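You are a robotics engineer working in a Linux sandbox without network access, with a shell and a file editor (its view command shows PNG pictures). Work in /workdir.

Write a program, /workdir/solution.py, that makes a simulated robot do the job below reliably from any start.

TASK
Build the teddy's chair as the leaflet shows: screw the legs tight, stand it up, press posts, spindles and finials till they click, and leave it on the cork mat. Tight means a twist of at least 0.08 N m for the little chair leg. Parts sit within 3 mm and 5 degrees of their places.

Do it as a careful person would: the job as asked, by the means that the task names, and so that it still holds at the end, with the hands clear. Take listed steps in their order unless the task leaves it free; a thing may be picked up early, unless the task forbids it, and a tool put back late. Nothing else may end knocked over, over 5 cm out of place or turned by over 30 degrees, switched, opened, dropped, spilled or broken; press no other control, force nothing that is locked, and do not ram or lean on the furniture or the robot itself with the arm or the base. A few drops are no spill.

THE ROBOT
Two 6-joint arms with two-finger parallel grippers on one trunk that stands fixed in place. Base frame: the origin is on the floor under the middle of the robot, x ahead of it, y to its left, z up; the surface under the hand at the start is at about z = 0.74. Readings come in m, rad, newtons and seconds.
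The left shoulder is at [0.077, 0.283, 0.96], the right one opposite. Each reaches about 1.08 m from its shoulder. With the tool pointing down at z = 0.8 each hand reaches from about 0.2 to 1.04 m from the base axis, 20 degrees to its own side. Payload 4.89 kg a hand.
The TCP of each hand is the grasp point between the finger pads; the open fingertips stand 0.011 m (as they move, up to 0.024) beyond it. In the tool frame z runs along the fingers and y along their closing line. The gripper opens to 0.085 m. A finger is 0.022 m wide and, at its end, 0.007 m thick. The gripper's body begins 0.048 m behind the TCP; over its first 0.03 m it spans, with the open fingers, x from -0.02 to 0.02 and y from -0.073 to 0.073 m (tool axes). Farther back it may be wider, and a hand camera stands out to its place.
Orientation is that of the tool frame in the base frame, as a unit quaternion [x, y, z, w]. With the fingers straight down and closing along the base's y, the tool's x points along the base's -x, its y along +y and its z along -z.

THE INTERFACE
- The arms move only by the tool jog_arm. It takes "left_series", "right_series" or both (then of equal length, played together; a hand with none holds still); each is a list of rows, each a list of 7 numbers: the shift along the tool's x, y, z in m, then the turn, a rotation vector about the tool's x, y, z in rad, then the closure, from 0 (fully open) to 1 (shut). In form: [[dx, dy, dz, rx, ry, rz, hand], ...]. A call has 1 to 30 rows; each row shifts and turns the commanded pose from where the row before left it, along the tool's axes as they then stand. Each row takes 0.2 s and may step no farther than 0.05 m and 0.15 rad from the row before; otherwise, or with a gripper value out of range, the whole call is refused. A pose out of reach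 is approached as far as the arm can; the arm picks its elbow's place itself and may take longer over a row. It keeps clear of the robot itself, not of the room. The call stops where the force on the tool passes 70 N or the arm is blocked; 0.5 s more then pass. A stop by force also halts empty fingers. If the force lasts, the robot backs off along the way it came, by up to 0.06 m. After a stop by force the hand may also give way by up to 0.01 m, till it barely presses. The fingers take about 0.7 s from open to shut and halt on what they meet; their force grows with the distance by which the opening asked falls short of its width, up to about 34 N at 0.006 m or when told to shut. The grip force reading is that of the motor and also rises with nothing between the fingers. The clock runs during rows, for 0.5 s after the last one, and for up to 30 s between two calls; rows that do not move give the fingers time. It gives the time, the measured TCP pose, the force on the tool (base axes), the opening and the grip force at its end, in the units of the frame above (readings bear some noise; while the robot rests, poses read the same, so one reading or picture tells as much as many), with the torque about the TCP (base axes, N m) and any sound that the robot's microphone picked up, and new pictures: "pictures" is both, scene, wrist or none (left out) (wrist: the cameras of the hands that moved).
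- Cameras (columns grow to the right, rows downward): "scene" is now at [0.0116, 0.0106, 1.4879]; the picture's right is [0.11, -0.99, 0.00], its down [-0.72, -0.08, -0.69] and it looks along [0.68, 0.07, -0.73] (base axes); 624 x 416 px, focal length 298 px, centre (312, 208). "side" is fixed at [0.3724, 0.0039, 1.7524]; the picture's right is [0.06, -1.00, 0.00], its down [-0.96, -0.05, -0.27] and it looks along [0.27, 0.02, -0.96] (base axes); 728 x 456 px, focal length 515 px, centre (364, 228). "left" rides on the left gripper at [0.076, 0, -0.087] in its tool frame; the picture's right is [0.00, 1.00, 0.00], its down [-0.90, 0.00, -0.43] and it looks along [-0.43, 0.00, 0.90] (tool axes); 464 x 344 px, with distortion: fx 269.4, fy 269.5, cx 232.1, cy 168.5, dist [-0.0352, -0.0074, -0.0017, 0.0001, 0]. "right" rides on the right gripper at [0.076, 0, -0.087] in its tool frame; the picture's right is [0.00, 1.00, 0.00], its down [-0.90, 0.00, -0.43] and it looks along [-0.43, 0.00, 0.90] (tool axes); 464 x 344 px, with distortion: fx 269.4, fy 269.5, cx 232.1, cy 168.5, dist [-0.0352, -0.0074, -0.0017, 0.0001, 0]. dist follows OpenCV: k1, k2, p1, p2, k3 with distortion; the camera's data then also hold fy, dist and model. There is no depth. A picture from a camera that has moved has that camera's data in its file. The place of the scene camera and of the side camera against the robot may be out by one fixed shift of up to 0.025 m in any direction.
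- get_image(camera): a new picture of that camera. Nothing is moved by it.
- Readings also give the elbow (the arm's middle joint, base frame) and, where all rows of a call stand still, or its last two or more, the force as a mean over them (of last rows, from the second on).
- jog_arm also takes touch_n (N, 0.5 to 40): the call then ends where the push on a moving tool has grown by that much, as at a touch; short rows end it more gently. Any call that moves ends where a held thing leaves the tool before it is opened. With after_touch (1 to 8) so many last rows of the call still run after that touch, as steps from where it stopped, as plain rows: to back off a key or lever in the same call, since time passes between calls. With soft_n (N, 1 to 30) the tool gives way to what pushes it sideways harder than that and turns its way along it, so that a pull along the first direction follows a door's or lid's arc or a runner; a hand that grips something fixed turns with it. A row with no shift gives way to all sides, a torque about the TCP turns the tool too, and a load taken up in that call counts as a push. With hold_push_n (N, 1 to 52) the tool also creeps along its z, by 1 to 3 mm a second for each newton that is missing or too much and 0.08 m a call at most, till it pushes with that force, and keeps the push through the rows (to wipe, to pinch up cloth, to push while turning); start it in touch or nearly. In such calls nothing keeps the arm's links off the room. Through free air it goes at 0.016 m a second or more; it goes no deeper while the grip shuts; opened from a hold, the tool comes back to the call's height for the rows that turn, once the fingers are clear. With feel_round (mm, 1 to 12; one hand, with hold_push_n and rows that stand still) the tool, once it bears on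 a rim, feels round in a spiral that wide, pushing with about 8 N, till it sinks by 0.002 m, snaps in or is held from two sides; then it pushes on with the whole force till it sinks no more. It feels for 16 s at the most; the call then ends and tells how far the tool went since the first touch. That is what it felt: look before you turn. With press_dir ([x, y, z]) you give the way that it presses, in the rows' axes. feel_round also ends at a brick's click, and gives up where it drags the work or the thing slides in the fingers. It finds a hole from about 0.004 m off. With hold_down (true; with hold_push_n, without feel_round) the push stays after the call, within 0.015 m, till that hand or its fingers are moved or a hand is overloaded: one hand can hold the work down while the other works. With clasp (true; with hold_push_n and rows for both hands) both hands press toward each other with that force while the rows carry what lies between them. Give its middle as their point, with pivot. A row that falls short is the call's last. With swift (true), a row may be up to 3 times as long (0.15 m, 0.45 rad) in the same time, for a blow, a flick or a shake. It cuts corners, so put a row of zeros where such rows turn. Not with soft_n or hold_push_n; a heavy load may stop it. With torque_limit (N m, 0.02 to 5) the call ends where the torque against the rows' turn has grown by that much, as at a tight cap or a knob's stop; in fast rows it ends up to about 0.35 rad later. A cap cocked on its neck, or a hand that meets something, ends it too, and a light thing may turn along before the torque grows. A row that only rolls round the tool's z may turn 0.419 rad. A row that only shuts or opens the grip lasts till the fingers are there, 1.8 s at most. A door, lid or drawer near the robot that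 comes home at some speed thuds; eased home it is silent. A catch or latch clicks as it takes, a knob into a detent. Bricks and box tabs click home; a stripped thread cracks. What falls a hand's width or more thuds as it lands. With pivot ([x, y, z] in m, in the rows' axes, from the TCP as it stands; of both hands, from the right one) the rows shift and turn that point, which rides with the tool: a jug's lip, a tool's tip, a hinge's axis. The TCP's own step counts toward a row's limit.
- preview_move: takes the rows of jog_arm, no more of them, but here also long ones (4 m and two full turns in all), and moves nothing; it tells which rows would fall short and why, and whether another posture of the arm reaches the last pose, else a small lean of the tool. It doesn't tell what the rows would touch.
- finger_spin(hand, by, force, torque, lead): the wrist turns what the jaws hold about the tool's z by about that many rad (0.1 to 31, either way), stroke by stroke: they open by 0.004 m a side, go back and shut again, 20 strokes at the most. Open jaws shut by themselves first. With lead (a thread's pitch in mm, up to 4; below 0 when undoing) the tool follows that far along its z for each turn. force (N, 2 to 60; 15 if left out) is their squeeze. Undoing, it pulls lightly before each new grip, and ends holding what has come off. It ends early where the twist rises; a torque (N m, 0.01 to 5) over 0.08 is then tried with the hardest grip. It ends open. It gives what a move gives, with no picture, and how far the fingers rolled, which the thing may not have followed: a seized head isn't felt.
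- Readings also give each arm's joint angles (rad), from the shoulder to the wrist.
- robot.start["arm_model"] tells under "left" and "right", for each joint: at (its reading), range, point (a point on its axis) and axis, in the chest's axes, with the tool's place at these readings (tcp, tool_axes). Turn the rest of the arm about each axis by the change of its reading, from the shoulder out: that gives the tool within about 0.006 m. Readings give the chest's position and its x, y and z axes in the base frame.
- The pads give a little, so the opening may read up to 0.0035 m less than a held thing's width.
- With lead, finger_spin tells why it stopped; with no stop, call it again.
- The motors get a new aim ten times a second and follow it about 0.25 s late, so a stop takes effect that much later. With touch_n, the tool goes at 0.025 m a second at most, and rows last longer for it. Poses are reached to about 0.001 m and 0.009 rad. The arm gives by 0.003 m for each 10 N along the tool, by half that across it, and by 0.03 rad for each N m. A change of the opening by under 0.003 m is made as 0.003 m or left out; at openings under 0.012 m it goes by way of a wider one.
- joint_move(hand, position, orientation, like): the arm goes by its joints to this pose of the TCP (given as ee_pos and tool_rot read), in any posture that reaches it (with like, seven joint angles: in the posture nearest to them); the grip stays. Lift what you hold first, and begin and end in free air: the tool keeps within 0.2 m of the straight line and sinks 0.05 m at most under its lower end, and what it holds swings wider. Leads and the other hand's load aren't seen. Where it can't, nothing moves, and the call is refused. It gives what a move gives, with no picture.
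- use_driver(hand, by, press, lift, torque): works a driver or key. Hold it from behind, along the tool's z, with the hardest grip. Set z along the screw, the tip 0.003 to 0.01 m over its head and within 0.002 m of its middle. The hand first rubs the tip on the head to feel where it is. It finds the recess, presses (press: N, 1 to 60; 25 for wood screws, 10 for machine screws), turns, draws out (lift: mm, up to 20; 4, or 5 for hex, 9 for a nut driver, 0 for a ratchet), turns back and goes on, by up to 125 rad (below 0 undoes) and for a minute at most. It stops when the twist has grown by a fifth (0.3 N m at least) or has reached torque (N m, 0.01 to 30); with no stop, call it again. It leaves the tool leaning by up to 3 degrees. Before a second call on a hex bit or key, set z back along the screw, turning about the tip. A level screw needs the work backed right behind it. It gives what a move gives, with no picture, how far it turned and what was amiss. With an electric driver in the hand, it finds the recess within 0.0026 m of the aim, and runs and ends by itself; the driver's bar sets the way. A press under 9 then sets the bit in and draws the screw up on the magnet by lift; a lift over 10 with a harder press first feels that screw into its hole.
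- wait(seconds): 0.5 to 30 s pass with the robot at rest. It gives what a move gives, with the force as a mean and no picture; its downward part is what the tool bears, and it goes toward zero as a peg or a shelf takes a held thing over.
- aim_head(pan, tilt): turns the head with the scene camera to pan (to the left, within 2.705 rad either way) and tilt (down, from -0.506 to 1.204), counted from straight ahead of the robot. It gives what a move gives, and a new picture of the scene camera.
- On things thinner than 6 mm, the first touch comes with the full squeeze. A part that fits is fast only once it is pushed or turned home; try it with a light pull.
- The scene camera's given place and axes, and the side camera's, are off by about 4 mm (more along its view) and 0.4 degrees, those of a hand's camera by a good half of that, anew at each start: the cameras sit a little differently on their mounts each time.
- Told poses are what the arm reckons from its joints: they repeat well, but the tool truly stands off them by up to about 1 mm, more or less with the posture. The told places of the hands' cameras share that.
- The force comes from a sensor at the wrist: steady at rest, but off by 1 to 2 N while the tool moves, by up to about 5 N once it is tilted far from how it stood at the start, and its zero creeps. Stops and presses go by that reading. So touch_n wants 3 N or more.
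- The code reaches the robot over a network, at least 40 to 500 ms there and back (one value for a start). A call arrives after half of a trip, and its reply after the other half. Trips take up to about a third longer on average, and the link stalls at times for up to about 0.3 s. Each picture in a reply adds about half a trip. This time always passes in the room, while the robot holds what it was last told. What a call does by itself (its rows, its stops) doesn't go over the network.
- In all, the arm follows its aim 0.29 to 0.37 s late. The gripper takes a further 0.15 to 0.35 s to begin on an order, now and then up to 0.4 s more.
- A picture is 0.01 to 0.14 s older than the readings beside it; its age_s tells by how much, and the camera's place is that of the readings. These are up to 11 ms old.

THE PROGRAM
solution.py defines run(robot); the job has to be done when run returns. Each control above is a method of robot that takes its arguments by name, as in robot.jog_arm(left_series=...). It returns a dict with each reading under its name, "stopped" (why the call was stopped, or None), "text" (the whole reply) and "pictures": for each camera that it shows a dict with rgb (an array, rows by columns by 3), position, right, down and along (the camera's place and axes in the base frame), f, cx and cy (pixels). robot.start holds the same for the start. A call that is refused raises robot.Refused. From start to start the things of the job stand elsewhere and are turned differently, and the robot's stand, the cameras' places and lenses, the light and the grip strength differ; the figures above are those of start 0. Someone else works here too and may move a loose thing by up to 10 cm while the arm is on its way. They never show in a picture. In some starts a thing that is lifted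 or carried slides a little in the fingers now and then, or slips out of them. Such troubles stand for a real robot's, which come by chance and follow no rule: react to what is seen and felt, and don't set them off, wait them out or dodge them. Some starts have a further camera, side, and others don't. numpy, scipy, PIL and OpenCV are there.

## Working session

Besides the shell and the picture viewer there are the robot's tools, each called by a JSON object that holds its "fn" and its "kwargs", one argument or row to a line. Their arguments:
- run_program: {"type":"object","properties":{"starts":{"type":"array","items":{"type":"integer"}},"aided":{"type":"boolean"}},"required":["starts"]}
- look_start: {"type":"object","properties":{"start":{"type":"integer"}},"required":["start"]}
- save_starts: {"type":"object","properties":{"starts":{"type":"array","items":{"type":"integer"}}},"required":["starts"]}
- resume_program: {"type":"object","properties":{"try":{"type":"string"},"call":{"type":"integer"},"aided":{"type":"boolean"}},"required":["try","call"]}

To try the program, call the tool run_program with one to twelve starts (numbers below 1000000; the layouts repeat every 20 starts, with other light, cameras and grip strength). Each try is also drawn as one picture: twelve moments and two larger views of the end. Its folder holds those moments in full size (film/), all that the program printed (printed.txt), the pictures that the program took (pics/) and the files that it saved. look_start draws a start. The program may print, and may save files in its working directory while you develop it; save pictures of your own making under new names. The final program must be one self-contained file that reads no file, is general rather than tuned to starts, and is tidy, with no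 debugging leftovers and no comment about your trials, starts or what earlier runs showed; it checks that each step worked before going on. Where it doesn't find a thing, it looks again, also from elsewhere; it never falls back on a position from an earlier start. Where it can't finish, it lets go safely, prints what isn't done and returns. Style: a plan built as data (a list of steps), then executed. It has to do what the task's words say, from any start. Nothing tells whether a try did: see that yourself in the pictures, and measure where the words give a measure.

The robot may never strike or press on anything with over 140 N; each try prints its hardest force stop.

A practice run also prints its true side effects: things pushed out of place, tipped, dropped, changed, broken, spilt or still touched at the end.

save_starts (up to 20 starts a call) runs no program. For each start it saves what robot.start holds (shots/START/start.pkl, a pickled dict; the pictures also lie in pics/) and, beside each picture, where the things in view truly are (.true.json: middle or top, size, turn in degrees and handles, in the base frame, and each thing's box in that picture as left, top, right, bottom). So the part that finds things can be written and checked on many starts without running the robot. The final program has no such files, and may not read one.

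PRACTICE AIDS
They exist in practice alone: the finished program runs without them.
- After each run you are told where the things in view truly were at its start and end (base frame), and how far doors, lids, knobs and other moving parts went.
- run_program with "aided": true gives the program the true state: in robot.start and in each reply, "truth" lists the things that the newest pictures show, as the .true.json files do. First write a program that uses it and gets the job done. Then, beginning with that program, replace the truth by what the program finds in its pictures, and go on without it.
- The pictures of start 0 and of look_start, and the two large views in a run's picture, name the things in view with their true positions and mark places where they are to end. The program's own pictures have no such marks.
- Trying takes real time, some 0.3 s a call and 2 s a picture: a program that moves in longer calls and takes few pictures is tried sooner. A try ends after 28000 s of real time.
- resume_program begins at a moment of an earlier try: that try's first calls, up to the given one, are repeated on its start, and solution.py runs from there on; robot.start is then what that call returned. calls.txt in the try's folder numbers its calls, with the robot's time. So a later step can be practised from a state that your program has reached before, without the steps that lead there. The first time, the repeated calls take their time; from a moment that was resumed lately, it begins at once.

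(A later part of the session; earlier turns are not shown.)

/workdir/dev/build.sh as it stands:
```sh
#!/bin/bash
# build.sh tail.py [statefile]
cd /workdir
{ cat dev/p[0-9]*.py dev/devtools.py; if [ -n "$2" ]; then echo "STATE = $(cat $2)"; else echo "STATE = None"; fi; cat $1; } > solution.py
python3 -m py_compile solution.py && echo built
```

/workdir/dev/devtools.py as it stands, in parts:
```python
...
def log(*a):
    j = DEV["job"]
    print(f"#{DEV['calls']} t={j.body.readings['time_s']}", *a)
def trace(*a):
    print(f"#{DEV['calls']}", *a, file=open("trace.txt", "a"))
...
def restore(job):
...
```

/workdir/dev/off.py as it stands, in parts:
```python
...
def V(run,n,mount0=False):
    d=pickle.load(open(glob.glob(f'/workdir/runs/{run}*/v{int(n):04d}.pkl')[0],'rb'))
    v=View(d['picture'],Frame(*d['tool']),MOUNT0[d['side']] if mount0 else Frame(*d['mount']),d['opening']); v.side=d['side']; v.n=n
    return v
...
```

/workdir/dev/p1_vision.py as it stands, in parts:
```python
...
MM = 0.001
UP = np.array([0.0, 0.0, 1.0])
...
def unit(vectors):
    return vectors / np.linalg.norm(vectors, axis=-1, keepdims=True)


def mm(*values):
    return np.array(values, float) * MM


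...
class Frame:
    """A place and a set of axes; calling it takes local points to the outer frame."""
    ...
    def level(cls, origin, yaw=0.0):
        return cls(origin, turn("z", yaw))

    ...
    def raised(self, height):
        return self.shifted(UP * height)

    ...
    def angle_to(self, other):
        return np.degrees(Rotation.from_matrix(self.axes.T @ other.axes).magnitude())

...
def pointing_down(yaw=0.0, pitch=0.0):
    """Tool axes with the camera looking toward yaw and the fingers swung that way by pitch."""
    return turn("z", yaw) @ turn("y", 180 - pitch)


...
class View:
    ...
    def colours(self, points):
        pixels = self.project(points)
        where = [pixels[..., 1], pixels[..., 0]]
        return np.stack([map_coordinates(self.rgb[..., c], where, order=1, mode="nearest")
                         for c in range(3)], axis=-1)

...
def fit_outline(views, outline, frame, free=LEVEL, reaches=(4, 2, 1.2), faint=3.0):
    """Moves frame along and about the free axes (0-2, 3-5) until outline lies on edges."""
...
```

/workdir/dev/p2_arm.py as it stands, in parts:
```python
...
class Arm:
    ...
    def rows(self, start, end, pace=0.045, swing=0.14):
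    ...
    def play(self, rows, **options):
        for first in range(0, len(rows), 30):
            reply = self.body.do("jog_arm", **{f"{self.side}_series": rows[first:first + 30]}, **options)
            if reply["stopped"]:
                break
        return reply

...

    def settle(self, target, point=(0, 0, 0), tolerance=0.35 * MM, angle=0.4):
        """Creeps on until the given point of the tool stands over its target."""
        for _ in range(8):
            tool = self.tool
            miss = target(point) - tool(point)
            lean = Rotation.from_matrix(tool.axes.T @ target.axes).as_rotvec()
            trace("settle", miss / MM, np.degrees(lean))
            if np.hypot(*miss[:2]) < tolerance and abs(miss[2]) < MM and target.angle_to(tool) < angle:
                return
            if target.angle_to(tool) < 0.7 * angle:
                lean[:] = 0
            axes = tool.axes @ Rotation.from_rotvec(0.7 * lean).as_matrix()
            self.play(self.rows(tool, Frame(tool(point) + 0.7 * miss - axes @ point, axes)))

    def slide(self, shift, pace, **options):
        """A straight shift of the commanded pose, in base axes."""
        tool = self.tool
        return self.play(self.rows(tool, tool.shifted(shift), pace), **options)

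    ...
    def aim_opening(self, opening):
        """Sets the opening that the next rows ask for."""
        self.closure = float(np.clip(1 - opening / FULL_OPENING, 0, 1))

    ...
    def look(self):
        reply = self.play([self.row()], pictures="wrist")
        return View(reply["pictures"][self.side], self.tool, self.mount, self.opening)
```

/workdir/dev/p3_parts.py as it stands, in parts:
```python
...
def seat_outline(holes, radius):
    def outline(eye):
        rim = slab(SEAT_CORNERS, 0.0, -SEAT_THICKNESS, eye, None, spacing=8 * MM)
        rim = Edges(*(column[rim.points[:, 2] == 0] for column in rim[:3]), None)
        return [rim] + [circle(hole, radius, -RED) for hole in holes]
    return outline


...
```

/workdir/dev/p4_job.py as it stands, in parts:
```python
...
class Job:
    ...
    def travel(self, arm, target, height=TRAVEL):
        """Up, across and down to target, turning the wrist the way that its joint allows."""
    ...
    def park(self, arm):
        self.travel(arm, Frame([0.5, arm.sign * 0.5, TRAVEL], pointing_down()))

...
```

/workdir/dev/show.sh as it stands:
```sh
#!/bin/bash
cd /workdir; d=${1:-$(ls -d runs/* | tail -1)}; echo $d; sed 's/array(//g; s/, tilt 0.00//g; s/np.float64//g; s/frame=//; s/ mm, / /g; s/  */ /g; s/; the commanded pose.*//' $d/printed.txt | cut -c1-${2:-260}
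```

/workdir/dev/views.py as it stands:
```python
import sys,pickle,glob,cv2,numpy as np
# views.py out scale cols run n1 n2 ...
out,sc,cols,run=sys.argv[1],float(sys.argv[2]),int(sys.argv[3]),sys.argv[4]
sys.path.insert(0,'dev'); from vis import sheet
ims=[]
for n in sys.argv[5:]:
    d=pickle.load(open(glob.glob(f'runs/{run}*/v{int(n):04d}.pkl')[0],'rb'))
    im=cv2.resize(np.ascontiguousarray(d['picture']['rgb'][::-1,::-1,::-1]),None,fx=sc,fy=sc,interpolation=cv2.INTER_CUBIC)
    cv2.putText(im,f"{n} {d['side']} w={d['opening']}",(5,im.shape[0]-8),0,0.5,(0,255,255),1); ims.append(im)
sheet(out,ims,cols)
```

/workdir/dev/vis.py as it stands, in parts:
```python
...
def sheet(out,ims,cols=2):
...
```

```bash
cd /workdir; for s in 20 5; do dev/show.sh runs/011_start$s 200 | grep -v CHECKPOINT | head -75; done
```

```text
runs/011_start20
#0 t=0.0 {'left': [684. 388. 760.] yaw -0.00, 'right': [ 668. -252. 760.] yaw -0.00} [708. 100. 744.] yaw -21.00
#3 t=6.4 spot [718.4 100. 762. ] yaw -20.32 4
#13 t=27.0 calib right 20 [-0.64 -0.67 0.2 ] [-0.03 0.28 0.14] 0.06453395546806828 [718.3 101.3 762. ] yaw -20.29
#15 t=32.6 tray right [ 668. -257. 760.] yaw -0.00 0.78 Fit([ 669.1 -256.4 760. ] yaw -0.18, share=(0.9147727272727273), spread=[0., 0., 0.]), shares=[0.91]))
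#18 t=40.0 spot [751.3 197.2 762. ] yaw -20.12 2
#28 t=60.3 calib left 4 [-3.01 -1.67 7.57] [ 0.01 -0.08 0.01] 0.043265489758468334 [752.1 192.9 762. ] yaw -19.93
#30 t=65.0 tray left [684. 388. 760.] yaw -0.00 0.69 Fit([684.2 389. 760. ] yaw -0.01, share=(0.9261363636363636), spread=[0., 0., 0.]), shares=[0.93]))
#32 t=67.9 tray 0.7894736842105263 [0.27 0.05 0. ]
#32 t=67.9 part 0.78125 [ 0.65 -0.25 0. ]
#35 t=72.0 grip 0.0204
#35 t=72.0 held [-0.83 0. 85.2 ]
#39 t=79.5 seat 0.4 [0.24 1. 1. 0. 0.05] [-0.31 -0.12 0. ] 0.0204
#44 t=87.3 depth [-0.54 -0.48 8.9 ]
#45 t=89.8 turned 2.67 [ 0.56 -1.68 8.8 ] [ 0.5 -3.2 8.5] [-0.24 -0.25 0.03] None
#51 t=102.9 turned 8.28 [ 0.76 0.32 -55.4 ] [-0.2 -0.8 0.3] [ 0.09 -0.03 0.03] None
#59 t=118.1 turned 13.86 [ 0.06 -0.48 -52.2 ] [-0.3 -0.1 -0.1] [ 0. -0.06 0.02] None
#67 t=133.1 turned 19.46 [ 0.36 0.02 -55.6 ] [ 0.2 -0.4 0.1] [0.04 0.02 0.02] None
#75 t=147.9 turned 25.06 [ 0.16 -0.18 -55.3 ] [-0.3 -1.1 0.3] [ 0.15 -0.05 0. ] None
#83 t=163.1 turned 30.65 [ 0.36 0.32 -59.9 ] [ 0.7 -0.8 0.3] [0.12 0.1 0.01] None
#92 t=179.3 turned 36.24 [ -0.64 0.02 -53.4 ] [ 0.3 -1.3 0.2] [0.18 0.02 0.02] None
 TRUE [('mat', [718, 103, 744], -110.0, None), ('seat', [718, 103, 753], 70.0, 180), ('armrest', [729, 320, 773], -90.0, 0), ('leg', [810, 222, 760], 166.0, 78)]
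#104 t=200.1 tray 0.9090909090909091 [ 0.27 -0.09 0. ]
#104 t=200.1 part 0.8105263157894737 [ 0.92 -0.32 0. ]
#107 t=204.3 grip 0.0204
#107 t=204.3 held [-0.49 0. 84.7 ]
#111 t=211.6 seat 0.4225352112676056 [0.32 1. 0. 0. ] [0.34 0.17 0. ] 0.0204
#114 t=217.8 depth [-0.04 0.3 4.2 ]
#115 t=220.3 turned 2.64 [1.66 0.1 3.7 ] [ 3.4 -0.4 7.7] [ 0.08 -0.13 0.03] None
#120 t=232.4 turned 8.24 [ 0.06 -0.2 1.8 ] [-2.2 0. 8.5] [0.17 0.05 0.03] None
#126 t=245.6 turned 13.84 [-0.14 -0.3 1.2 ] [-2.7 0.6 8.5] [0.17 0.05 0.04] None
#134 t=260.8 turned 19.44 [0.46 0. 0.9 ] [-2. 0.2 8.7] [0.18 0.07 0.03] None
#140 t=273.9 turned 25.04 [ 0.06 0.2 -0.4 ] [-2.2 -1.9 10.1] [0.14 0.08 0.16] None
#147 t=285.7 turned 25.22 [ 0.26 -0.4 -0.7 ] [-0.2 -1.2 0.1] [ 0.18 -0.06 -0.07] stopped in row 2 (left hand): the torque grew by the amount asked
 TRUE [('mat', [718, 102, 744], -110.0, None), ('seat', [719, 102, 753], 70.0, 180), ('armrest', [729, 320, 773], -90.0, 0), ('leg', [811, 222, 756], 165.0, 82), ('leg', [696, 162, 820], -95.0, 180)]
#152 t=295.2 tray 0.9375 [ 0.47 -0.22 0. ]
#152 t=295.2 part 0.8125 [ 0.75 -0.37 0. ]
#156 t=300.2 grip 0.0204
#156 t=300.2 held [-0.2 0. 84.6]
#160 t=307.6 seat 0.16666666666666666 [0.29 0. 0. ] [-0.07 3.49 0. ] 0.0204
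#163 t=312.9 depth [-0.6 -0.06 13.6 ]
#164 t=315.2 turned 2.51 [ 0.8 0.64 13. ] [-0.3 -0.5 7.6] [ 0.27 -0.16 0.01] None
#165 t=317.1 TEXT heard: thud
#170 t=328.5 turned 8.12 [ 0.4 -0.16 -53.6 ] [ 0.3 -0.7 0.6] [0.09 0.04 0.01] None
#179 t=344.8 turned 13.71 [ 0.2 0.14 -57.7 ] [ 0.1 -1.4 0.1] [ 0.19 -0.02 0.01] None
#187 t=360.1 turned 19.3 [ -0.4 0.04 -58.2 ] [ 0.3 -1.4 0.6] [0.2 0.02 0.01] None
#195 t=375.2 turned 24.9 [ 0.3 -0.66 -60.5 ] [-0.5 -1.4 0.4] [ 0.18 -0.1 0.01] None
#203 t=390.3 turned 30.49 [ 0.3 -0.06 -61.9 ] [-0.2 -1.2 -0.1] [ 0.17 -0.04 0. ] None
#211 t=405.3 turned 36.1 [ 0. -0.36 -61.8 ] [-0.2 -1.7 -0.6] [ 0.21 -0.05 0. ] None
 TRUE [('mat', [718, 102, 744], -110.0, None), ('seat', [719, 102, 753], 70.0, 180), ('armrest', [729, 320, 773], -90.0, 0), ('leg', [727, 273, 751], 99.0, 89), ('leg', [839, 209, 756], 53.0, 82), ('l
#223 t=426.4 tray 0.9797979797979798 [0.27 0.04 0. ]
#223 t=426.4 part 0.6989247311827957 [ 1.07 -0.27 0. ]
#225 t=429.8 grip 0.0204
#225 t=429.8 held [ 0.97 0. 85.2 ]
#229 t=437.0 seat 0.2222222222222222 [0.21 0.25] [-0.76 0.22 0. ] 0.0204
#238 t=449.7 depth [ 0.21 0.17 -3.1 ]
#239 t=452.0 turned 2.49 [ 1.31 0.17 -13.1 ] [ 0.5 -1.6 7.9] [ 0.23 -0.1 0.03] None
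#247 t=467.4 turned 8.09 [ 0.61 -0.33 4.1 ] [-0.3 -1.4 10.6] [ 0.2 -0.08 0.04] None
#254 t=482.1 turned 13.7 [ 0.31 -0.33 2.1 ] [-0.8 -1.3 8.4] [ 0.18 -0.03 0.03] None
#260 t=495.6 turned 19.3 [ 0.81 -0.53 1.3 ] [ 0.6 -1.3 8. ] [ 0.17 -0.02 0.05] None
#267 t=509.7 turned 24.91 [ 0.51 -0.43 -57.2 ] [ 0.2 -1.1 0.1] [0.16 0.01 0.01] None
#275 t=524.9 turned 30.52 [ -0.09 -0.13 -59.2 ] [-0.6 -1.4 0. ] [ 0.2 -0.09 0.01] None
#283 t=540.1 turned 36.11 [ 0.11 -0.13 -59.9 ] [-0.2 -1.4 -0.1] [ 0.21 -0.04 0. ] None
 TRUE [('mat', [719, 101, 744], -110.0, None), ('seat', [733, 92, 753], 66.0, 180), ('armrest', [729, 320, 773], -90.0, 0), ('leg', [728, 276, 750], 99.0, 89), ('leg', [849, 204, 756], 45.0, 82), ('le
#294 t=555.2 place ((0.030820594931106456), [663. 70. 887.] yaw 160.00, (0.021619943426796295), (0.028908600588426828))
#296 t=564.7 joints [-0.58 -0.25 0. 2.39 0.58 -0.64 1.58]
#296 t=564.7 options [((343.66594456269365), (198.32340516748116), (182.8625199982285)), ((160.80342456446516), (198.32340516748116), (-177.1374800017715)), ((163.66594456269365), (18.323405167481155)
Traceback (most recent call last):
 File "solution.py", line 814, in run
 job.stand_up(); checkpoint('up')
 ~~~~~~~~~~~~^^
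runs/011_start5
#0 t=0.0 {'left': [704. 348. 760.] yaw 18.00, 'right': [ 724. -292. 760.] yaw -0.00} [756. 36. 744.] yaw -21.00
#3 t=6.9 spot [766.8 32.4 762. ] yaw -20.80 4
#13 t=25.2 calib right 20 [-1.04 0.4 1.79] [0.1 0.22 0.1 ] 0.09983258001166462 [765.6 33.9 762. ] yaw -20.70
#15 t=30.2 tray right [ 719. -304.5 760. ] yaw -0.00 0.79 Fit([ 720.1 -304.7 760. ] yaw 0.03, share=(0.9257142857142857), spread=[0., 0., 0.]), shares=[0.93]))
#18 t=37.1 spot [763.2 37.1 762. ] yaw -20.32 4
#28 t=55.4 calib left 19 [-4. -1.89 1.55] [ 0. -0.05 0.01] 0.06328878621729217 [765.9 33.9 762. ] yaw -20.21
#30 t=59.6 tray left [706.5 348. 760. ] yaw 18.00 0.68 Fit([707.4 347.9 760. ] yaw 16.39, share=(0.9318181818181818), spread=[0., 0., 0.]), shares=[0.93]))
#32 t=62.2 tray 0.8085106382978723 [ 0.01 -1.33 0. ]
#32 t=62.2 part 0.8478260869565217 [ 0.03 -0.09 0. ]
#42 t=71.6 grip 0.0204
#42 t=71.6 held [-0.72 0. 84.2 ]
#46 t=78.7 seat 0.9703703703703703 [0.93 1. 1. 1. 1. ] [-0.85 -0.17 0. ] 0.0204
#57 t=90.7 depth [ 0.44 -0.33 6.7 ]
#58 t=92.9 turned 2.84 [ 1.44 -0.53 6.3 ] [1.1 0. 8.6] [0.07 0.08 0.03] None
#63 t=104.0 turned 8.44 [-0.46 -0.23 1.5 ] [-3.7 -0.4 9.6] [0.07 0.09 0.04] None
#70 t=117.3 turned 14.04 [ 0.04 -0.23 1.9 ] [-1.4 0. 9.2] [-0.09 0.06 0.03] None
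#77 t=130.2 turned 19.65 [-0.16 0.07 0.6 ] [-0.4 -1. 9.2] [0. 0.07 0.02] None
#82 t=141.8 turned 25.18 [-0.66 0.07 -1.6 ] [-0.3 0.3 0.4] [-0.06 0.04 -0.08] stopped in row 14 (left hand): the torque grew by the amount asked
 TRUE [('mat', [766, 34, 744], -111.0, None), ('seat', [766, 34, 753], 69.0, 180), ('leg', [788, -26, 820], -110.0, 180)]
#87 t=151.8 tray 0.9058823529411765 [-0.09 -1.01 0. ]
#87 t=151.8 part 0.8085106382978723 [ 0.28 -0.11 0. ]
#89 t=154.3 grip 0.0204
#89 t=154.3 held [ 0.52 0. 85.5 ]
#93 t=161.2 seat 0.971830985915493 [0.94 1. 0. 1. ] [0.41 1.23 0. ] 0.0204
#101 t=170.9 depth [-0.1 -0.42 4.1 ]
#102 t=173.3 turned 2.85 [-0.3 -0.52 3.6 ] [-1.9 1.5 7.8] [0.01 0.15 0.02] None
#108 t=184.9 turned 8.45 [ 0.1 -0.32 2.9 ] [-2.2 0.5 9.8] [0.04 0.11 0.02] None
#117 t=199.7 turned 14.05 [-0.1 -0.62 1.9 ] [-2.5 1.5 9.4] [0.03 0.08 0.05] None
#123 t=211.7 turned 19.64 [-0.1 -0.12 0.9 ] [-1.8 0.4 8. ] [0.07 0.07 0.02] None
#129 t=223.9 turned 25.17 [ 0.2 0.18 -0.3 ] [-0.5 0.4 0.6] [-0.03 0. -0.1 ] stopped in row 14 (left hand): the torque grew by the amount asked
 TRUE [('mat', [766, 34, 744], -111.0, None), ('seat', [767, 34, 753], 69.0, 180), ('leg', [789, -26, 820], -110.0, 180), ('leg', [710, 4, 820], -110.0, 180)]
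#134 t=233.9 tray 0.9473684210526315 [ 1. -1.42 0. ]
#134 t=233.9 part 0.8369565217391305 [-0.12 -0.18 0. ]
#139 t=239.3 grip 0.0204
#139 t=239.3 held [-0.41 0. 85.1 ]
#143 t=246.4 seat 0.8152173913043478 [0.67 1. 1. ] [ 1.23 -0.74 0. ] 0.0204
#147 t=252.9 depth [ 0.55 -0.49 4.1 ]
#148 t=255.1 turned 2.72 [ 0.85 -0.39 3.6 ] [ 1.2 -0.1 7.1] [0.04 0.04 0.05] None
#155 t=267.7 turned 8.32 [-0.85 0.01 2.3 ] [-0.3 -0.6 9.1] [0.02 0.1 0.04] None
#165 t=283.0 turned 13.92 [-0.55 0.01 1.8 ] [-1.6 -1. 9.5] [-0.04 0.06 0.03] None
#175 t=298.4 turned 19.52 [0.15 0.01 0.7 ] [-1.9 1.2 8.8] [-0.01 0.1 0.03] None
#181 t=310.4 turned 25.12 [-0.55 -0.79 -0.8 ] [-0.8 -1.4 9.2] [-0.01 0.08 0.15] None
#187 t=319.2 turned 25.42 [-0.15 -0.19 -1.6 ] [-0.3 0.6 0. ] [-0.02 0.03 -0.11] stopped in row 3 (left hand): the torque grew by the amount asked
 TRUE [('mat', [766, 34, 744], -111.0, None), ('seat', [765, 38, 753], 65.0, 180), ('leg', [823, 64, 820], -110.0, 180), ('leg', [783, -23, 820], -114.0, 180), ('leg', [706, 11, 820], -114.0, 180)]
#192 t=326.8 tray 1.0 [ 0.37 -0.79 0. ]
#192 t=326.8 part 0.8602150537634409 [ 0.22 -0.1 0. ]
#202 t=335.9 grip 0.0204
#202 t=335.9 held [-0.19 0. 85.1 ]
#206 t=342.8 seat 0.34 [0.36 0.3 ] [-2.97 -0.98 0. ] 0.0204
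#209 t=348.0 depth [ 0.51 -0.05 8.9 ]
#210 t=350.1 turned 2.72 [ 1.41 -1.35 8.8 ] [ 1. -2.2 9.1] [-0.21 -0.01 0.03] None
#217 t=363.0 turned 8.32 [ 0.11 -0.35 2.6 ] [-0.2 -0.8 8.1] [-0.11 -0.06 0.03] None
#223 t=375.0 turned 13.93 [ -0.59 0.05 -58.1 ] [-1.4 0. 2.7] [-0.04 0. 0.01] None
#231 t=388.6 turned 19.53 [ 0.11 0.65 -58.4 ] [0.5 0.7 0. ] [-0.08 0.08 0.01] None
#239 t=401.8 turned 25.14 [ -0.59 0.15 -58.5 ] [0.1 0.1 0.1] [-0.02 0.01 0.02] None
#247 t=415.1 turned 30.74 [ -0.59 0.25 -59.3 ] [-0.4 0.3 0. ] [-0.05 -0.06 0.01] None
#256 t=429.4 turned 36.33 [ -0.29 -0.65 -58.2 ] [-0.5 0.3 -0.2] [-0.04 -0.07 0. ] None
 TRUE [('mat', [766, 34, 744], -111.0, None), ('seat', [828, 37, 753], 80.0, 180), ('leg', [877, 76, 820], -96.0, 180), ('leg', [860, -18, 820], -100.0, 180), ('leg', [778, -3, 820], -100.0, 180)]
#266 t=441.4 place ((0.030798508115817188), [711. 6. 887.] yaw 160.00, (0.02139907527390361), (0.028908600588426828))
#268 t=450.0 joints [-0.58 -0.24 0. 2.39 0.58 -0.63 1.57]
#268 t=450.0 options [((352.794977530271), (203.34421604919396), (177.8417091165157)), ((174.95326841375532), (203.34421604919396), (-182.1582908834843)), ((172.79497753027098), (23.344216049193946), 
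#271 t=456.5 grip 0.0 [ 0.3 -0.5 0.4]
#272 t=458.6 lifted [-0.9 -0.3 -0.5] [ 0.04 -0.14 0. ]
 TRUE [('mat', [766, 34, 744], -111.0, None), ('seat', [828, 37, 753], 80.0, 180), ('leg', [877, 76, 820], -96.0, 180), ('leg', [860, -18, 820], -100.0, 180), ('leg', [778, -3, 820], -100.0, 180)]
Traceback (most recent call last):
 File "solution.py", line 814, in run
 job.stand_up(); checkpoint('up')
 ~~~~~~~~~~~~^^
 File "solution.py", line 716, in stand_up
 right.move(*way, pace=0.025)
```

```bash
cd /workdir; ls runs/011_start5 | grep pkl | tr '\n' ' '; python3 dev/views.py tmp/a.png 1.1 3 011_start5 143 192 203 206 208; python3 dev/views.py tmp/b.png 1.1 3 011_start20 3 18 20 22 26 39; grep -c . runs/011_start5/trace.txt; grep -E '^#(3[3-9]|4[0-1]|4[7-9]|5[0-5]|19[3-9]|20[0-1]) ' runs/011_start5/trace.txt
```

```text
v0003.pkl v0005.pkl v0007.pkl v0009.pkl v0011.pkl v0013.pkl v0015.pkl v0018.pkl v0020.pkl v0022.pkl v0024.pkl v0026.pkl v0028.pkl v0030.pkl v0032.pkl v0043.pkl v0046.pkl v0056.pkl v0087.pkl v0090.pkl v0093.pkl v0100.pkl v0134.pkl v0140.pkl v0143.pkl v0146.pkl v0192.pkl v0203.pkl v0206.pkl v0208.pkl 123
#33 settle [-0.56  1.03 -0.1 ] [-0.05  0.34 -0.39]
#34 settle [ 0.64 -0.27 -0.3 ] [ 0.03 -0.23  0.07]
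#35 settle [-0.46  0.53 -0.2 ] [ 0.03 -0.23  0.07]
#36 settle [-0.66 -0.27  0.7 ] [ 0.03 -0.23  0.07]
#37 settle [ 0.64 -0.57 -0.3 ] [ 0.03 -0.23  0.07]
#38 settle [ 0.54  0.63 -0.2 ] [ 0.03 -0.23  0.07]
#39 settle [-0.66  0.63 -0.1 ] [ 0.03 -0.23  0.07]
#40 settle [-0.46 -0.27 -0.1 ] [ 0.03 -0.23  0.07]
#47 settle [ 0.33  0.2  -0.8 ] [-0.23  0.04 -0.41]
#48 settle [ 0.46 -0.9   0.2 ] [ 0.19 -0.27  0.18]
#49 settle [-0.36  1.11 -0.01] [-0.05  0.36  0.18]
#50 settle [ 0.36 -0.8   0.7 ] [ 0.19 -0.27  0.18]
#51 settle [-0.07  0.1   0.2 ] [-0.23  0.04 -0.41]
#52 settle [-1.53  0.09 -0.71] [-0.17  0.38  0.18]
#53 settle [0.66 0.3  0.9 ] [ 0.19 -0.27  0.18]
#54 settle [ 0.31 -0.28 -0.5 ] [ 0.09 -0.13 -0.3 ]
#193 settle [-0.39 -0.11  0.5 ] [ 0.  -0.   0.2]
#194 settle [-0.39 -0.01 -0.8 ] [ 0.  -0.   0.2]
#195 settle [ 0.51 -0.11  0.1 ] [-0.02  0.11  0.2 ]
#196 settle [-0.39 -0.01  0.  ] [ 0.  -0.   0.2]
#197 settle [ 0.41 -0.11  0.1 ] [-0.02  0.11  0.2 ]
#198 settle [-0.49  0.09  0.  ] [ 0.  -0.   0.2]
#199 settle [ 0.51 -0.11  0.2 ] [-0.02  0.11  0.2 ]
#200 settle [-0.39  0.09  0.1 ] [ 0.  -0.   0.2]
```

View /workdir/tmp/a.png

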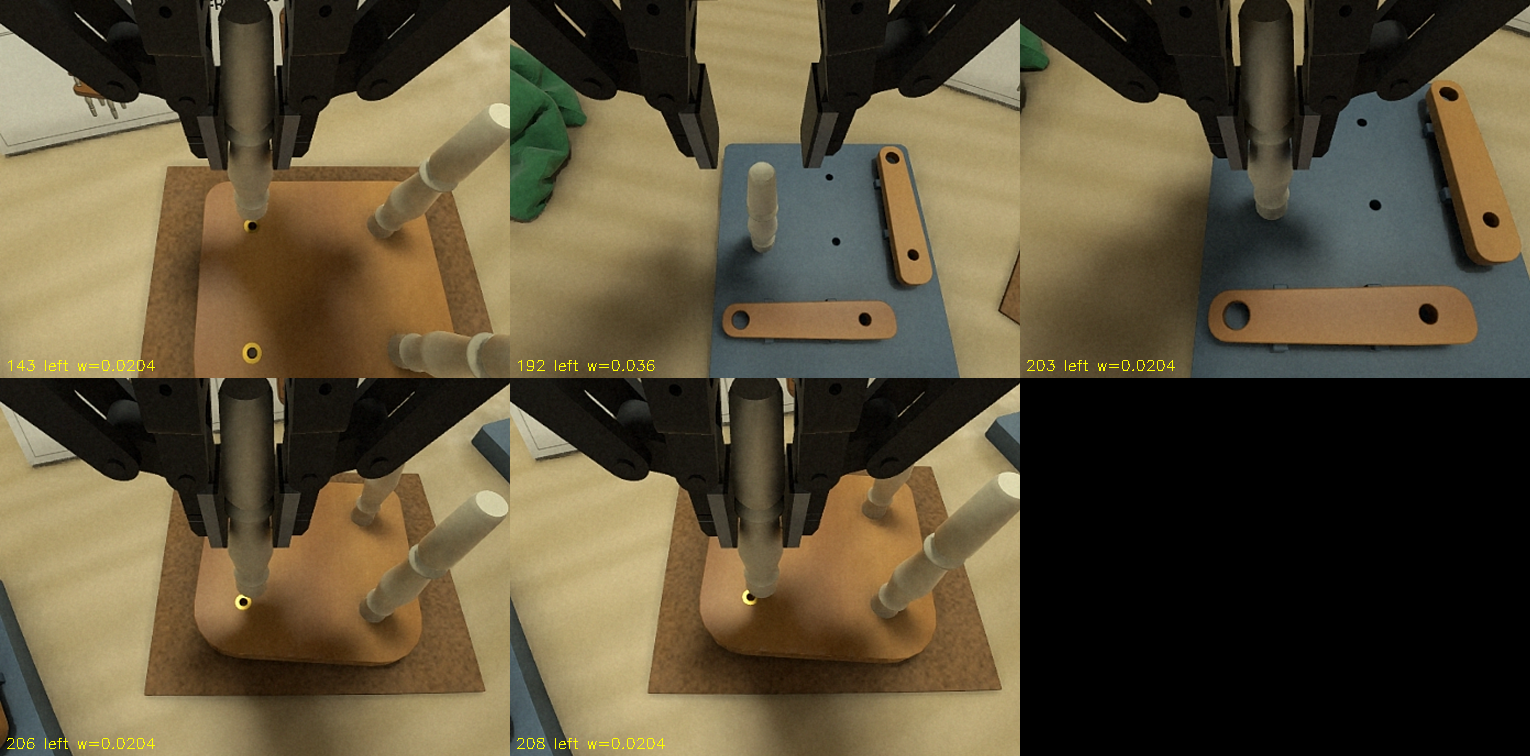

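View /workdir/tmp/b.png

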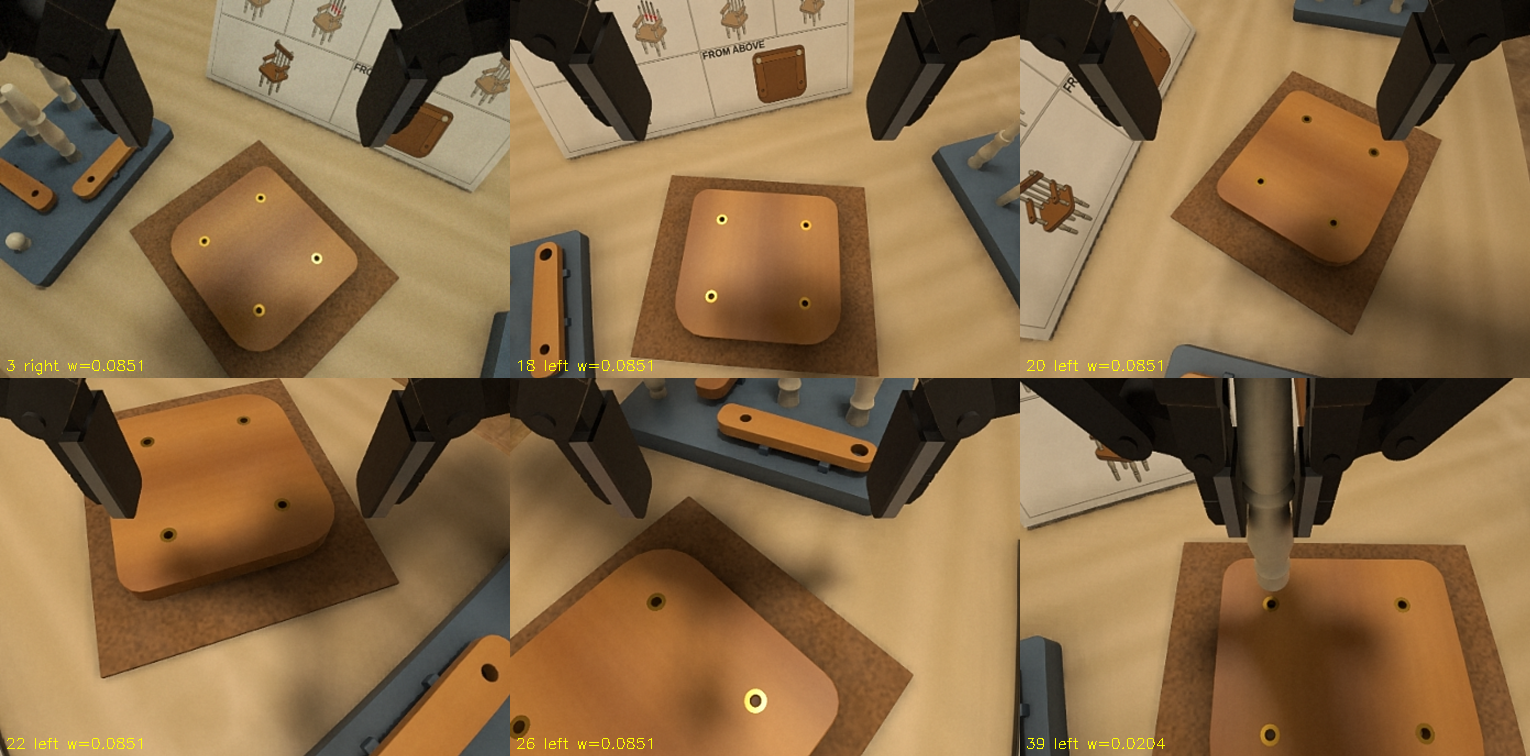

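```bash
cd /workdir; python3 - <<'E'
s=open('dev/p2_arm.py').read()
a=s.index("    def settle"); b=s.index("    def slide")
s=s[:a]+'''    def settle(self, target, point=(0, 0, 0), tolerance=0.3 * MM, angle=0.4):
        """Brings the given point of the tool over its target.

        The joints have play, so each correction ends with the same small run-up from above.
        """
        for attempt in range(5):
            tool = self.tool
            miss = target(point) - tool(point)
            trace("settle", miss / MM, np.degrees(Rotation.from_matrix(tool.axes.T @ target.axes).as_rotvec()))
            if np.hypot(*miss[:2]) < tolerance and abs(miss[2]) < 2 * tolerance and target.angle_to(tool) < angle:
                return
            outward = unit((target.origin - self.base) * [1, 1, 0])
            above = target.raised(2.5 * MM)
            aside = Frame(above.origin + 1.0 * MM * np.cross(UP, outward),
                          Rotation.from_rotvec(0.006 * (outward - UP)).as_matrix() @ target.axes)
            self.play(self.rows(tool, aside) + self.rows(aside, above) + self.rows(above, target))

'''+s[b:]
open('dev/p2_arm.py','w').write(s)
E
cat > dev/e8.py <<'E'
def run(robot):
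    job=Job(robot); restore(job)
    job.park(job.left)
    r=job.right; r.aim_opening(0.085)
    c=job.seat
    for dx,dy,h,yaw,pitch in [(0,0,130,30,0),(0,0,70,-20,0),(20,0,60,160,0),(0,0,60,70,0),(40,0,40,160,10)]:
        t=Frame(c(mm(dx,dy,h)),pointing_down(yaw,pitch))
        job.travel(r,t,0); r.settle(t); r.look()
        a=r.tool; r.slide(-UP*0.02,0.002,touch_n=5); log("descent",(r.tool.origin-a.origin)/MM, a.angle_to(r.tool))
    job.park(r)
    l=job.left; l.aim_opening(0.085)
    tr=job.trays['left']
    for u,v,h,yaw,pitch in [(-95,45,50,0,0),(-95,45,50,90,0),(-45,20,50,90,0),(-45,20,70,0,0),(45,-68,70,-90,0),(-150,-45,40,0,40)]:
        t=Frame(tr(mm(u,v,h)),pointing_down(tr.yaw+yaw,pitch))
        job.travel(l,t,0.9); l.settle(t); l.look()
    job.park(l)
    tr=job.trays['right']
    for u,v,h,yaw,pitch in [(-90,0,80,0,0),(-90,0,110,90,0),(-160,0,50,0,40)]:
        t=Frame(tr(mm(u,v,h)),pointing_down(tr.yaw+yaw,pitch))
        job.travel(r,t,0.96); r.settle(t); r.look()
E
dev/build.sh dev/e8.py runs/011_start0/state_0285.txt
```

```text
built
```

{"fn": "resume_program", "kwargs": {
  "try": "011_start0",
  "call": 285,
  "aided": true
}}

```text
start 0: the program ran to its end; ended at 627 s after 76 calls; force stops 0; side effects: none; picture: runs/012_start0/film.png
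truly, at the start (base frame, m): cork mat top [0.718, 0.102, 0.744], turned -110.0 degrees; little chair seat middle [0.718, 0.102, 0.753], turned 70.0 degrees; armrest middle [0.729, 0.32, 0.773], turned -90.0 degrees; armrest middle [0.64, 0.408, 0.773], turned 0.0 degrees; top rail middle [0.58, -0.255, 0.777], turned -90.0 degrees; little chair leg middle [0.769, 0.443, 0.818], turned -90.0 degrees; little chair leg middle [0.769, 0.378, 0.818], turned -90.0 degrees; little chair leg middle [0.704, 0.443, 0.818], turned -90.0 degrees; little chair leg middle [0.704, 0.378, 0.818], turned -90.0 degrees; back post middle [0.76, -0.195, 0.824], turned -90.0 degrees; back post middle [0.76, -0.315, 0.824], turned -90.0 degrees; short arm post middle [0.645, -0.195, 0.789], turned -90.0 degrees; short arm post middle [0.645, -0.315, 0.789], turned -90.0 degrees; back spindle middle [0.703, -0.195, 0.821], turned -90.0 degrees; back spindle middle [0.73, -0.255, 0.821], turned -90.0 degrees; back spindle middle [0.703, -0.315, 0.821], turned -90.0 degrees
truly, at the end (base frame, m): cork mat top [0.719, 0.102, 0.744], turned -110.0 degrees; little chair seat middle [0.667, 0.068, 0.878], turned 73.0 degrees; armrest middle [0.729, 0.32, 0.773], turned -90.0 degrees; armrest middle [0.64, 0.408, 0.773], turned 0.0 degrees; top rail middle [0.58, -0.255, 0.777], turned -90.0 degrees; little chair leg middle [0.641, 0.126, 0.811], turned -111.0 degrees; little chair leg middle [0.612, 0.035, 0.811], turned -108.0 degrees; little chair leg middle [0.721, 0.102, 0.811], turned -123.0 degrees; little chair leg middle [0.693, 0.01, 0.811], turned -109.0 degrees; back post middle [0.76, -0.195, 0.824], turned -90.0 degrees; back post middle [0.76, -0.315, 0.824], turned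 -90.0 degrees; short arm post middle [0.645, -0.195, 0.789], turned -90.0 degrees; short arm post middle [0.645, -0.315, 0.789], turned -90.0 degrees; back spindle middle [0.703, -0.195, 0.821], turned -90.0 degrees; back spindle middle [0.73, -0.255, 0.821], turned -90.0 degrees; back spindle middle [0.703, -0.315, 0.821], turned -90.0 degrees
#291 t=502.3 descent [ -0.2   0.1 -19.3] 0.0
#299 t=514.6 descent [  0.6   0.1 -19.4] 0.0
#303 t=525.2 descent [  0.1  -0.3 -19.8] 0.0
#311 t=538.5 descent [  0.1   0.1 -19.8] 0.0
#319 t=551.9 descent [ -0.4   0.  -19.3] 0.0
```

```bash
cd /workdir; cat runs/012_start0/trace.txt; N=$(ls runs/012_start0 | grep pkl | sed 's/v0*//; s/.pkl//'); echo $N; python3 dev/views.py tmp/a.png 0.85 4 012 $N
```

```text
#287 settle [-0.6  0.8 -0.6] [ 0.06 -0.22  0.02]
#288 settle [-0.2 -1.1  0.7] [-0.03  0.11  0.27]
#289 settle [-0.   0.1 -0.5] [-0.03  0.11 -0.34]
#292 settle [0.4 0.1 0.9] [-0.25 -0.07 -0.04]
#293 settle [-0.1 -0.3 -0.5] [ 0.3  -0.29 -0.04]
#294 settle [0.1 0.7 0. ] [-0.05  0.36 -0.04]
#295 settle [-0.5 -0.4  0.1] [-0.23  0.04 -0.04]
#296 settle [ 0.9 -0.1  0.6] [ 0.3  -0.29 -0.04]
#300 settle [ 0.41  0.54 -0.4 ] [-0.11  0.02  0.3 ]
#301 settle [ 0.11 -0.16  0.  ] [-0.11  0.02 -0.28]
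#304 settle [ 0.3 -0.3 -0.3] [-0.25 -0.04 -0.11]
#305 settle [ 0.3  0.5 -0.4] [ 0.13 -0.19 -0.11]
#306 settle [-0.3 -0.7  0.2] [-0.13  0.19  0.46]
#307 settle [-0.3  0.7  0. ] [ 0.32 -0.06  0.05]
#308 settle [-0.1 -0.8 -0.3] [-0.13  0.19 -0.04]
#312 settle [0.01 0.88 0.6 ] [-0.43 -0.01  0.26]
#313 settle [-0.19 -0.52 -0.6 ] [ 0.11 -0.12 -0.01]
#314 settle [ 0.31 -0.02 -0.2 ] [ 0.03  0.13 -0.12]
#315 settle [0.01 0.18 0.6 ] [ 0.03  0.13 -0.12]
#316 settle [-0.59  0.08 -0.4 ] [0.05 0.01 0.35]
#321 settle [-1.22  0.18 -0.5 ] [-0.11  0.11 -0.17]
#322 settle [ 0.18 -0.32  0.1 ] [-0.    0.11  0.4 ]
#323 settle [ 0.18 -0.12  0.1 ] [ 0.23  0.11 -0.17]
#325 settle [ 0.08 -0.02 -0.1 ] [0.16 0.   0.02]
#327 settle [-0.8   0.53 -0.5 ] [ 0.16  0.   -0.06]
#328 settle [ 0.   -0.47  0.5 ] [-0.32 -0.   -0.06]
#329 settle [-0.1  -0.37  0.5 ] [ 0.16  0.   -0.06]
#330 settle [-0.1  -0.17 -0.7 ] [ 0.16  0.   -0.06]
#331 settle [0.   0.93 0.4 ] [-0.32 -0.   -0.06]
#334 settle [ 0.1  -0.17 -0.1 ] [-0.23 -0.23 -0.52]
#335 settle [ 0.2   0.13 -0.1 ] [0.34 0.23 0.4 ]
#336 settle [ 0.1  -0.07 -0.4 ] [-0.34 -0.11 -0.17]
#337 settle [-0.2   0.03  0.7 ] [ 0.23 -0.23 -0.17]
#338 settle [ 0.   -0.17 -0.2 ] [-0.23  0.34  0.29]
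#341 settle [ 0.19  0.02 -0.4 ] [-0.    0.16  0.27]
#343 settle [-0.03 -0.18  0.1 ] [-0.12 -0.12 -0.26]
#346 settle [1.89 0.36 0.7 ] [-0.11  0.    0.42]
#347 settle [-0.41  0.46  0.5 ] [-0.11  0.   -0.15]
#348 settle [-0.81  0.46 -0.8 ] [-0.11  0.   -0.15]
#349 settle [ 0.49 -0.14  0.7 ] [ 0.34 -0.11 -0.15]
#350 settle [ 0.39 -0.14  0.5 ] [-0.23  0.    0.42]
#353 settle [ 0.39 -0.54  0.7 ] [0.08 0.08 0.24]
#354 settle [-0.01  0.36 -0.8 ] [ 0.08  0.08 -0.24]
#355 settle [ 0.39 -0.74  0.1 ] [-0.24  0.24  0.24]
#356 settle [-0.21  0.26 -0.1 ] [ 0.08 -0.41 -0.24]
#357 settle [-0.31  0.46 -0.2 ] [ 0.24  0.08 -0.24]
#360 settle [ 0.29 -0.04  0.  ] [-0.02 -0.12  0.21]
290 298 302 310 318 324 326 333 340 342 344 352 359 361
```

View /workdir/tmp/a.png

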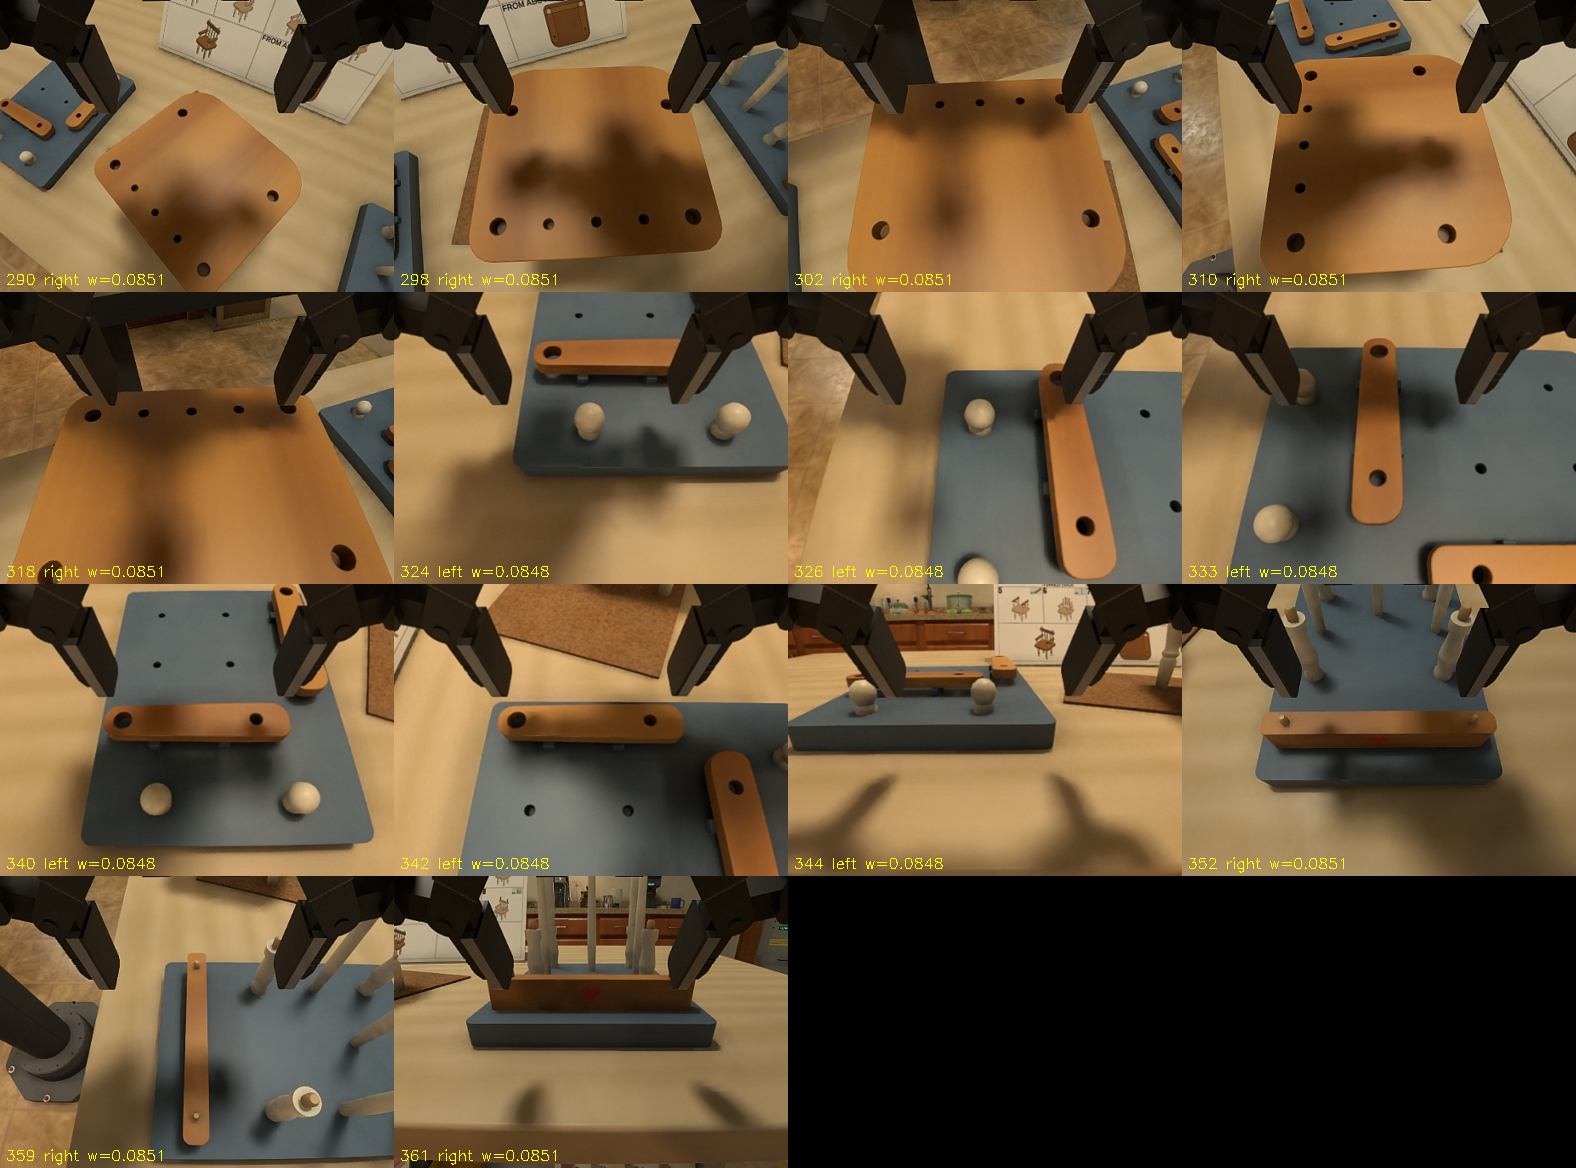

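```bash
cd /workdir; cat > tmp/t.py <<'E'
exec(open('/workdir/dev/off.py').read())
vs=[V('012',n) for n in (290,298,302,310,318)]
f=Frame.level(mm(667,68,887),163)
rimo=lambda eye: seat_outline([],0)(eye)
for _ in range(2): fit=fit_outline(vs,rimo,f,(0,1,2,5),reaches=(5,3,1.5)); f=fit.frame
print(fit)
def ortho(v,f,xr,yr,res=0.3,z=0):
    x,y=np.meshgrid(np.arange(*xr,res),np.arange(yr[1],yr[0],-res)); P=f(np.stack([x,y,0*x+z],-1)*MM)
    im=np.clip(v.colours(P)[...,::-1],0,255).astype(np.uint8).copy(); ov=im.copy()
    for g in range(int(np.ceil(xr[0]/10))*10,xr[1],10): u=int((g-xr[0])/res); cv2.line(ov,(u,0),(u,im.shape[0]),(255,255,0)); cv2.putText(im,str(g),(u-8,10),0,.3,(255,255,255))
    for g in range(int(np.ceil(yr[0]/10))*10,yr[1],10): u=int((yr[1]-g)/res); cv2.line(ov,(0,u),(im.shape[1],u),(255,255,0)); cv2.putText(im,str(g),(0,u+3),0,.3,(255,255,255))
    return cv2.addWeighted(im,.85,ov,.15,0)
sheet('tmp/a.png',[ortho(v,f,(-90,90),(-95,95),.25) for v in vs[1:3]],2)
open('dev/off.py','a').write('''
def ortho(v,f,xr,yr,res=0.3,z=0):
    x,y=np.meshgrid(np.arange(*xr,res),np.arange(yr[1],yr[0],-res)); P=f(np.stack([x,y,0*x+z],-1)*MM)
    im=np.clip(v.colours(P)[...,::-1],0,255).astype(np.uint8).copy(); ov=im.copy()
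    for g in range(int(np.ceil(xr[0]/10))*10,xr[1],10): u=int((g-xr[0])/res); cv2.line(ov,(u,0),(u,im.shape[0]),(255,255,0)); cv2.putText(im,str(g),(u-8,10),0,.3,(255,255,255))
    for g in range(int(np.ceil(yr[0]/10))*10,yr[1],10): u=int((yr[1]-g)/res); cv2.line(ov,(0,u),(im.shape[1],u),(255,255,0)); cv2.putText(im,str(g),(0,u+3),0,.3,(255,255,255))
    return cv2.addWeighted(im,.85,ov,.15,0)
''')
E
python3 tmp/t.py
```

```text
Fit(frame=[666.7  68.  886.4] mm, yaw 162.83, tilt 0.00, share=np.float64(0.8873239436619719), spread=array([0., 0., 0., 0.]), shares=array([0.89]))
```

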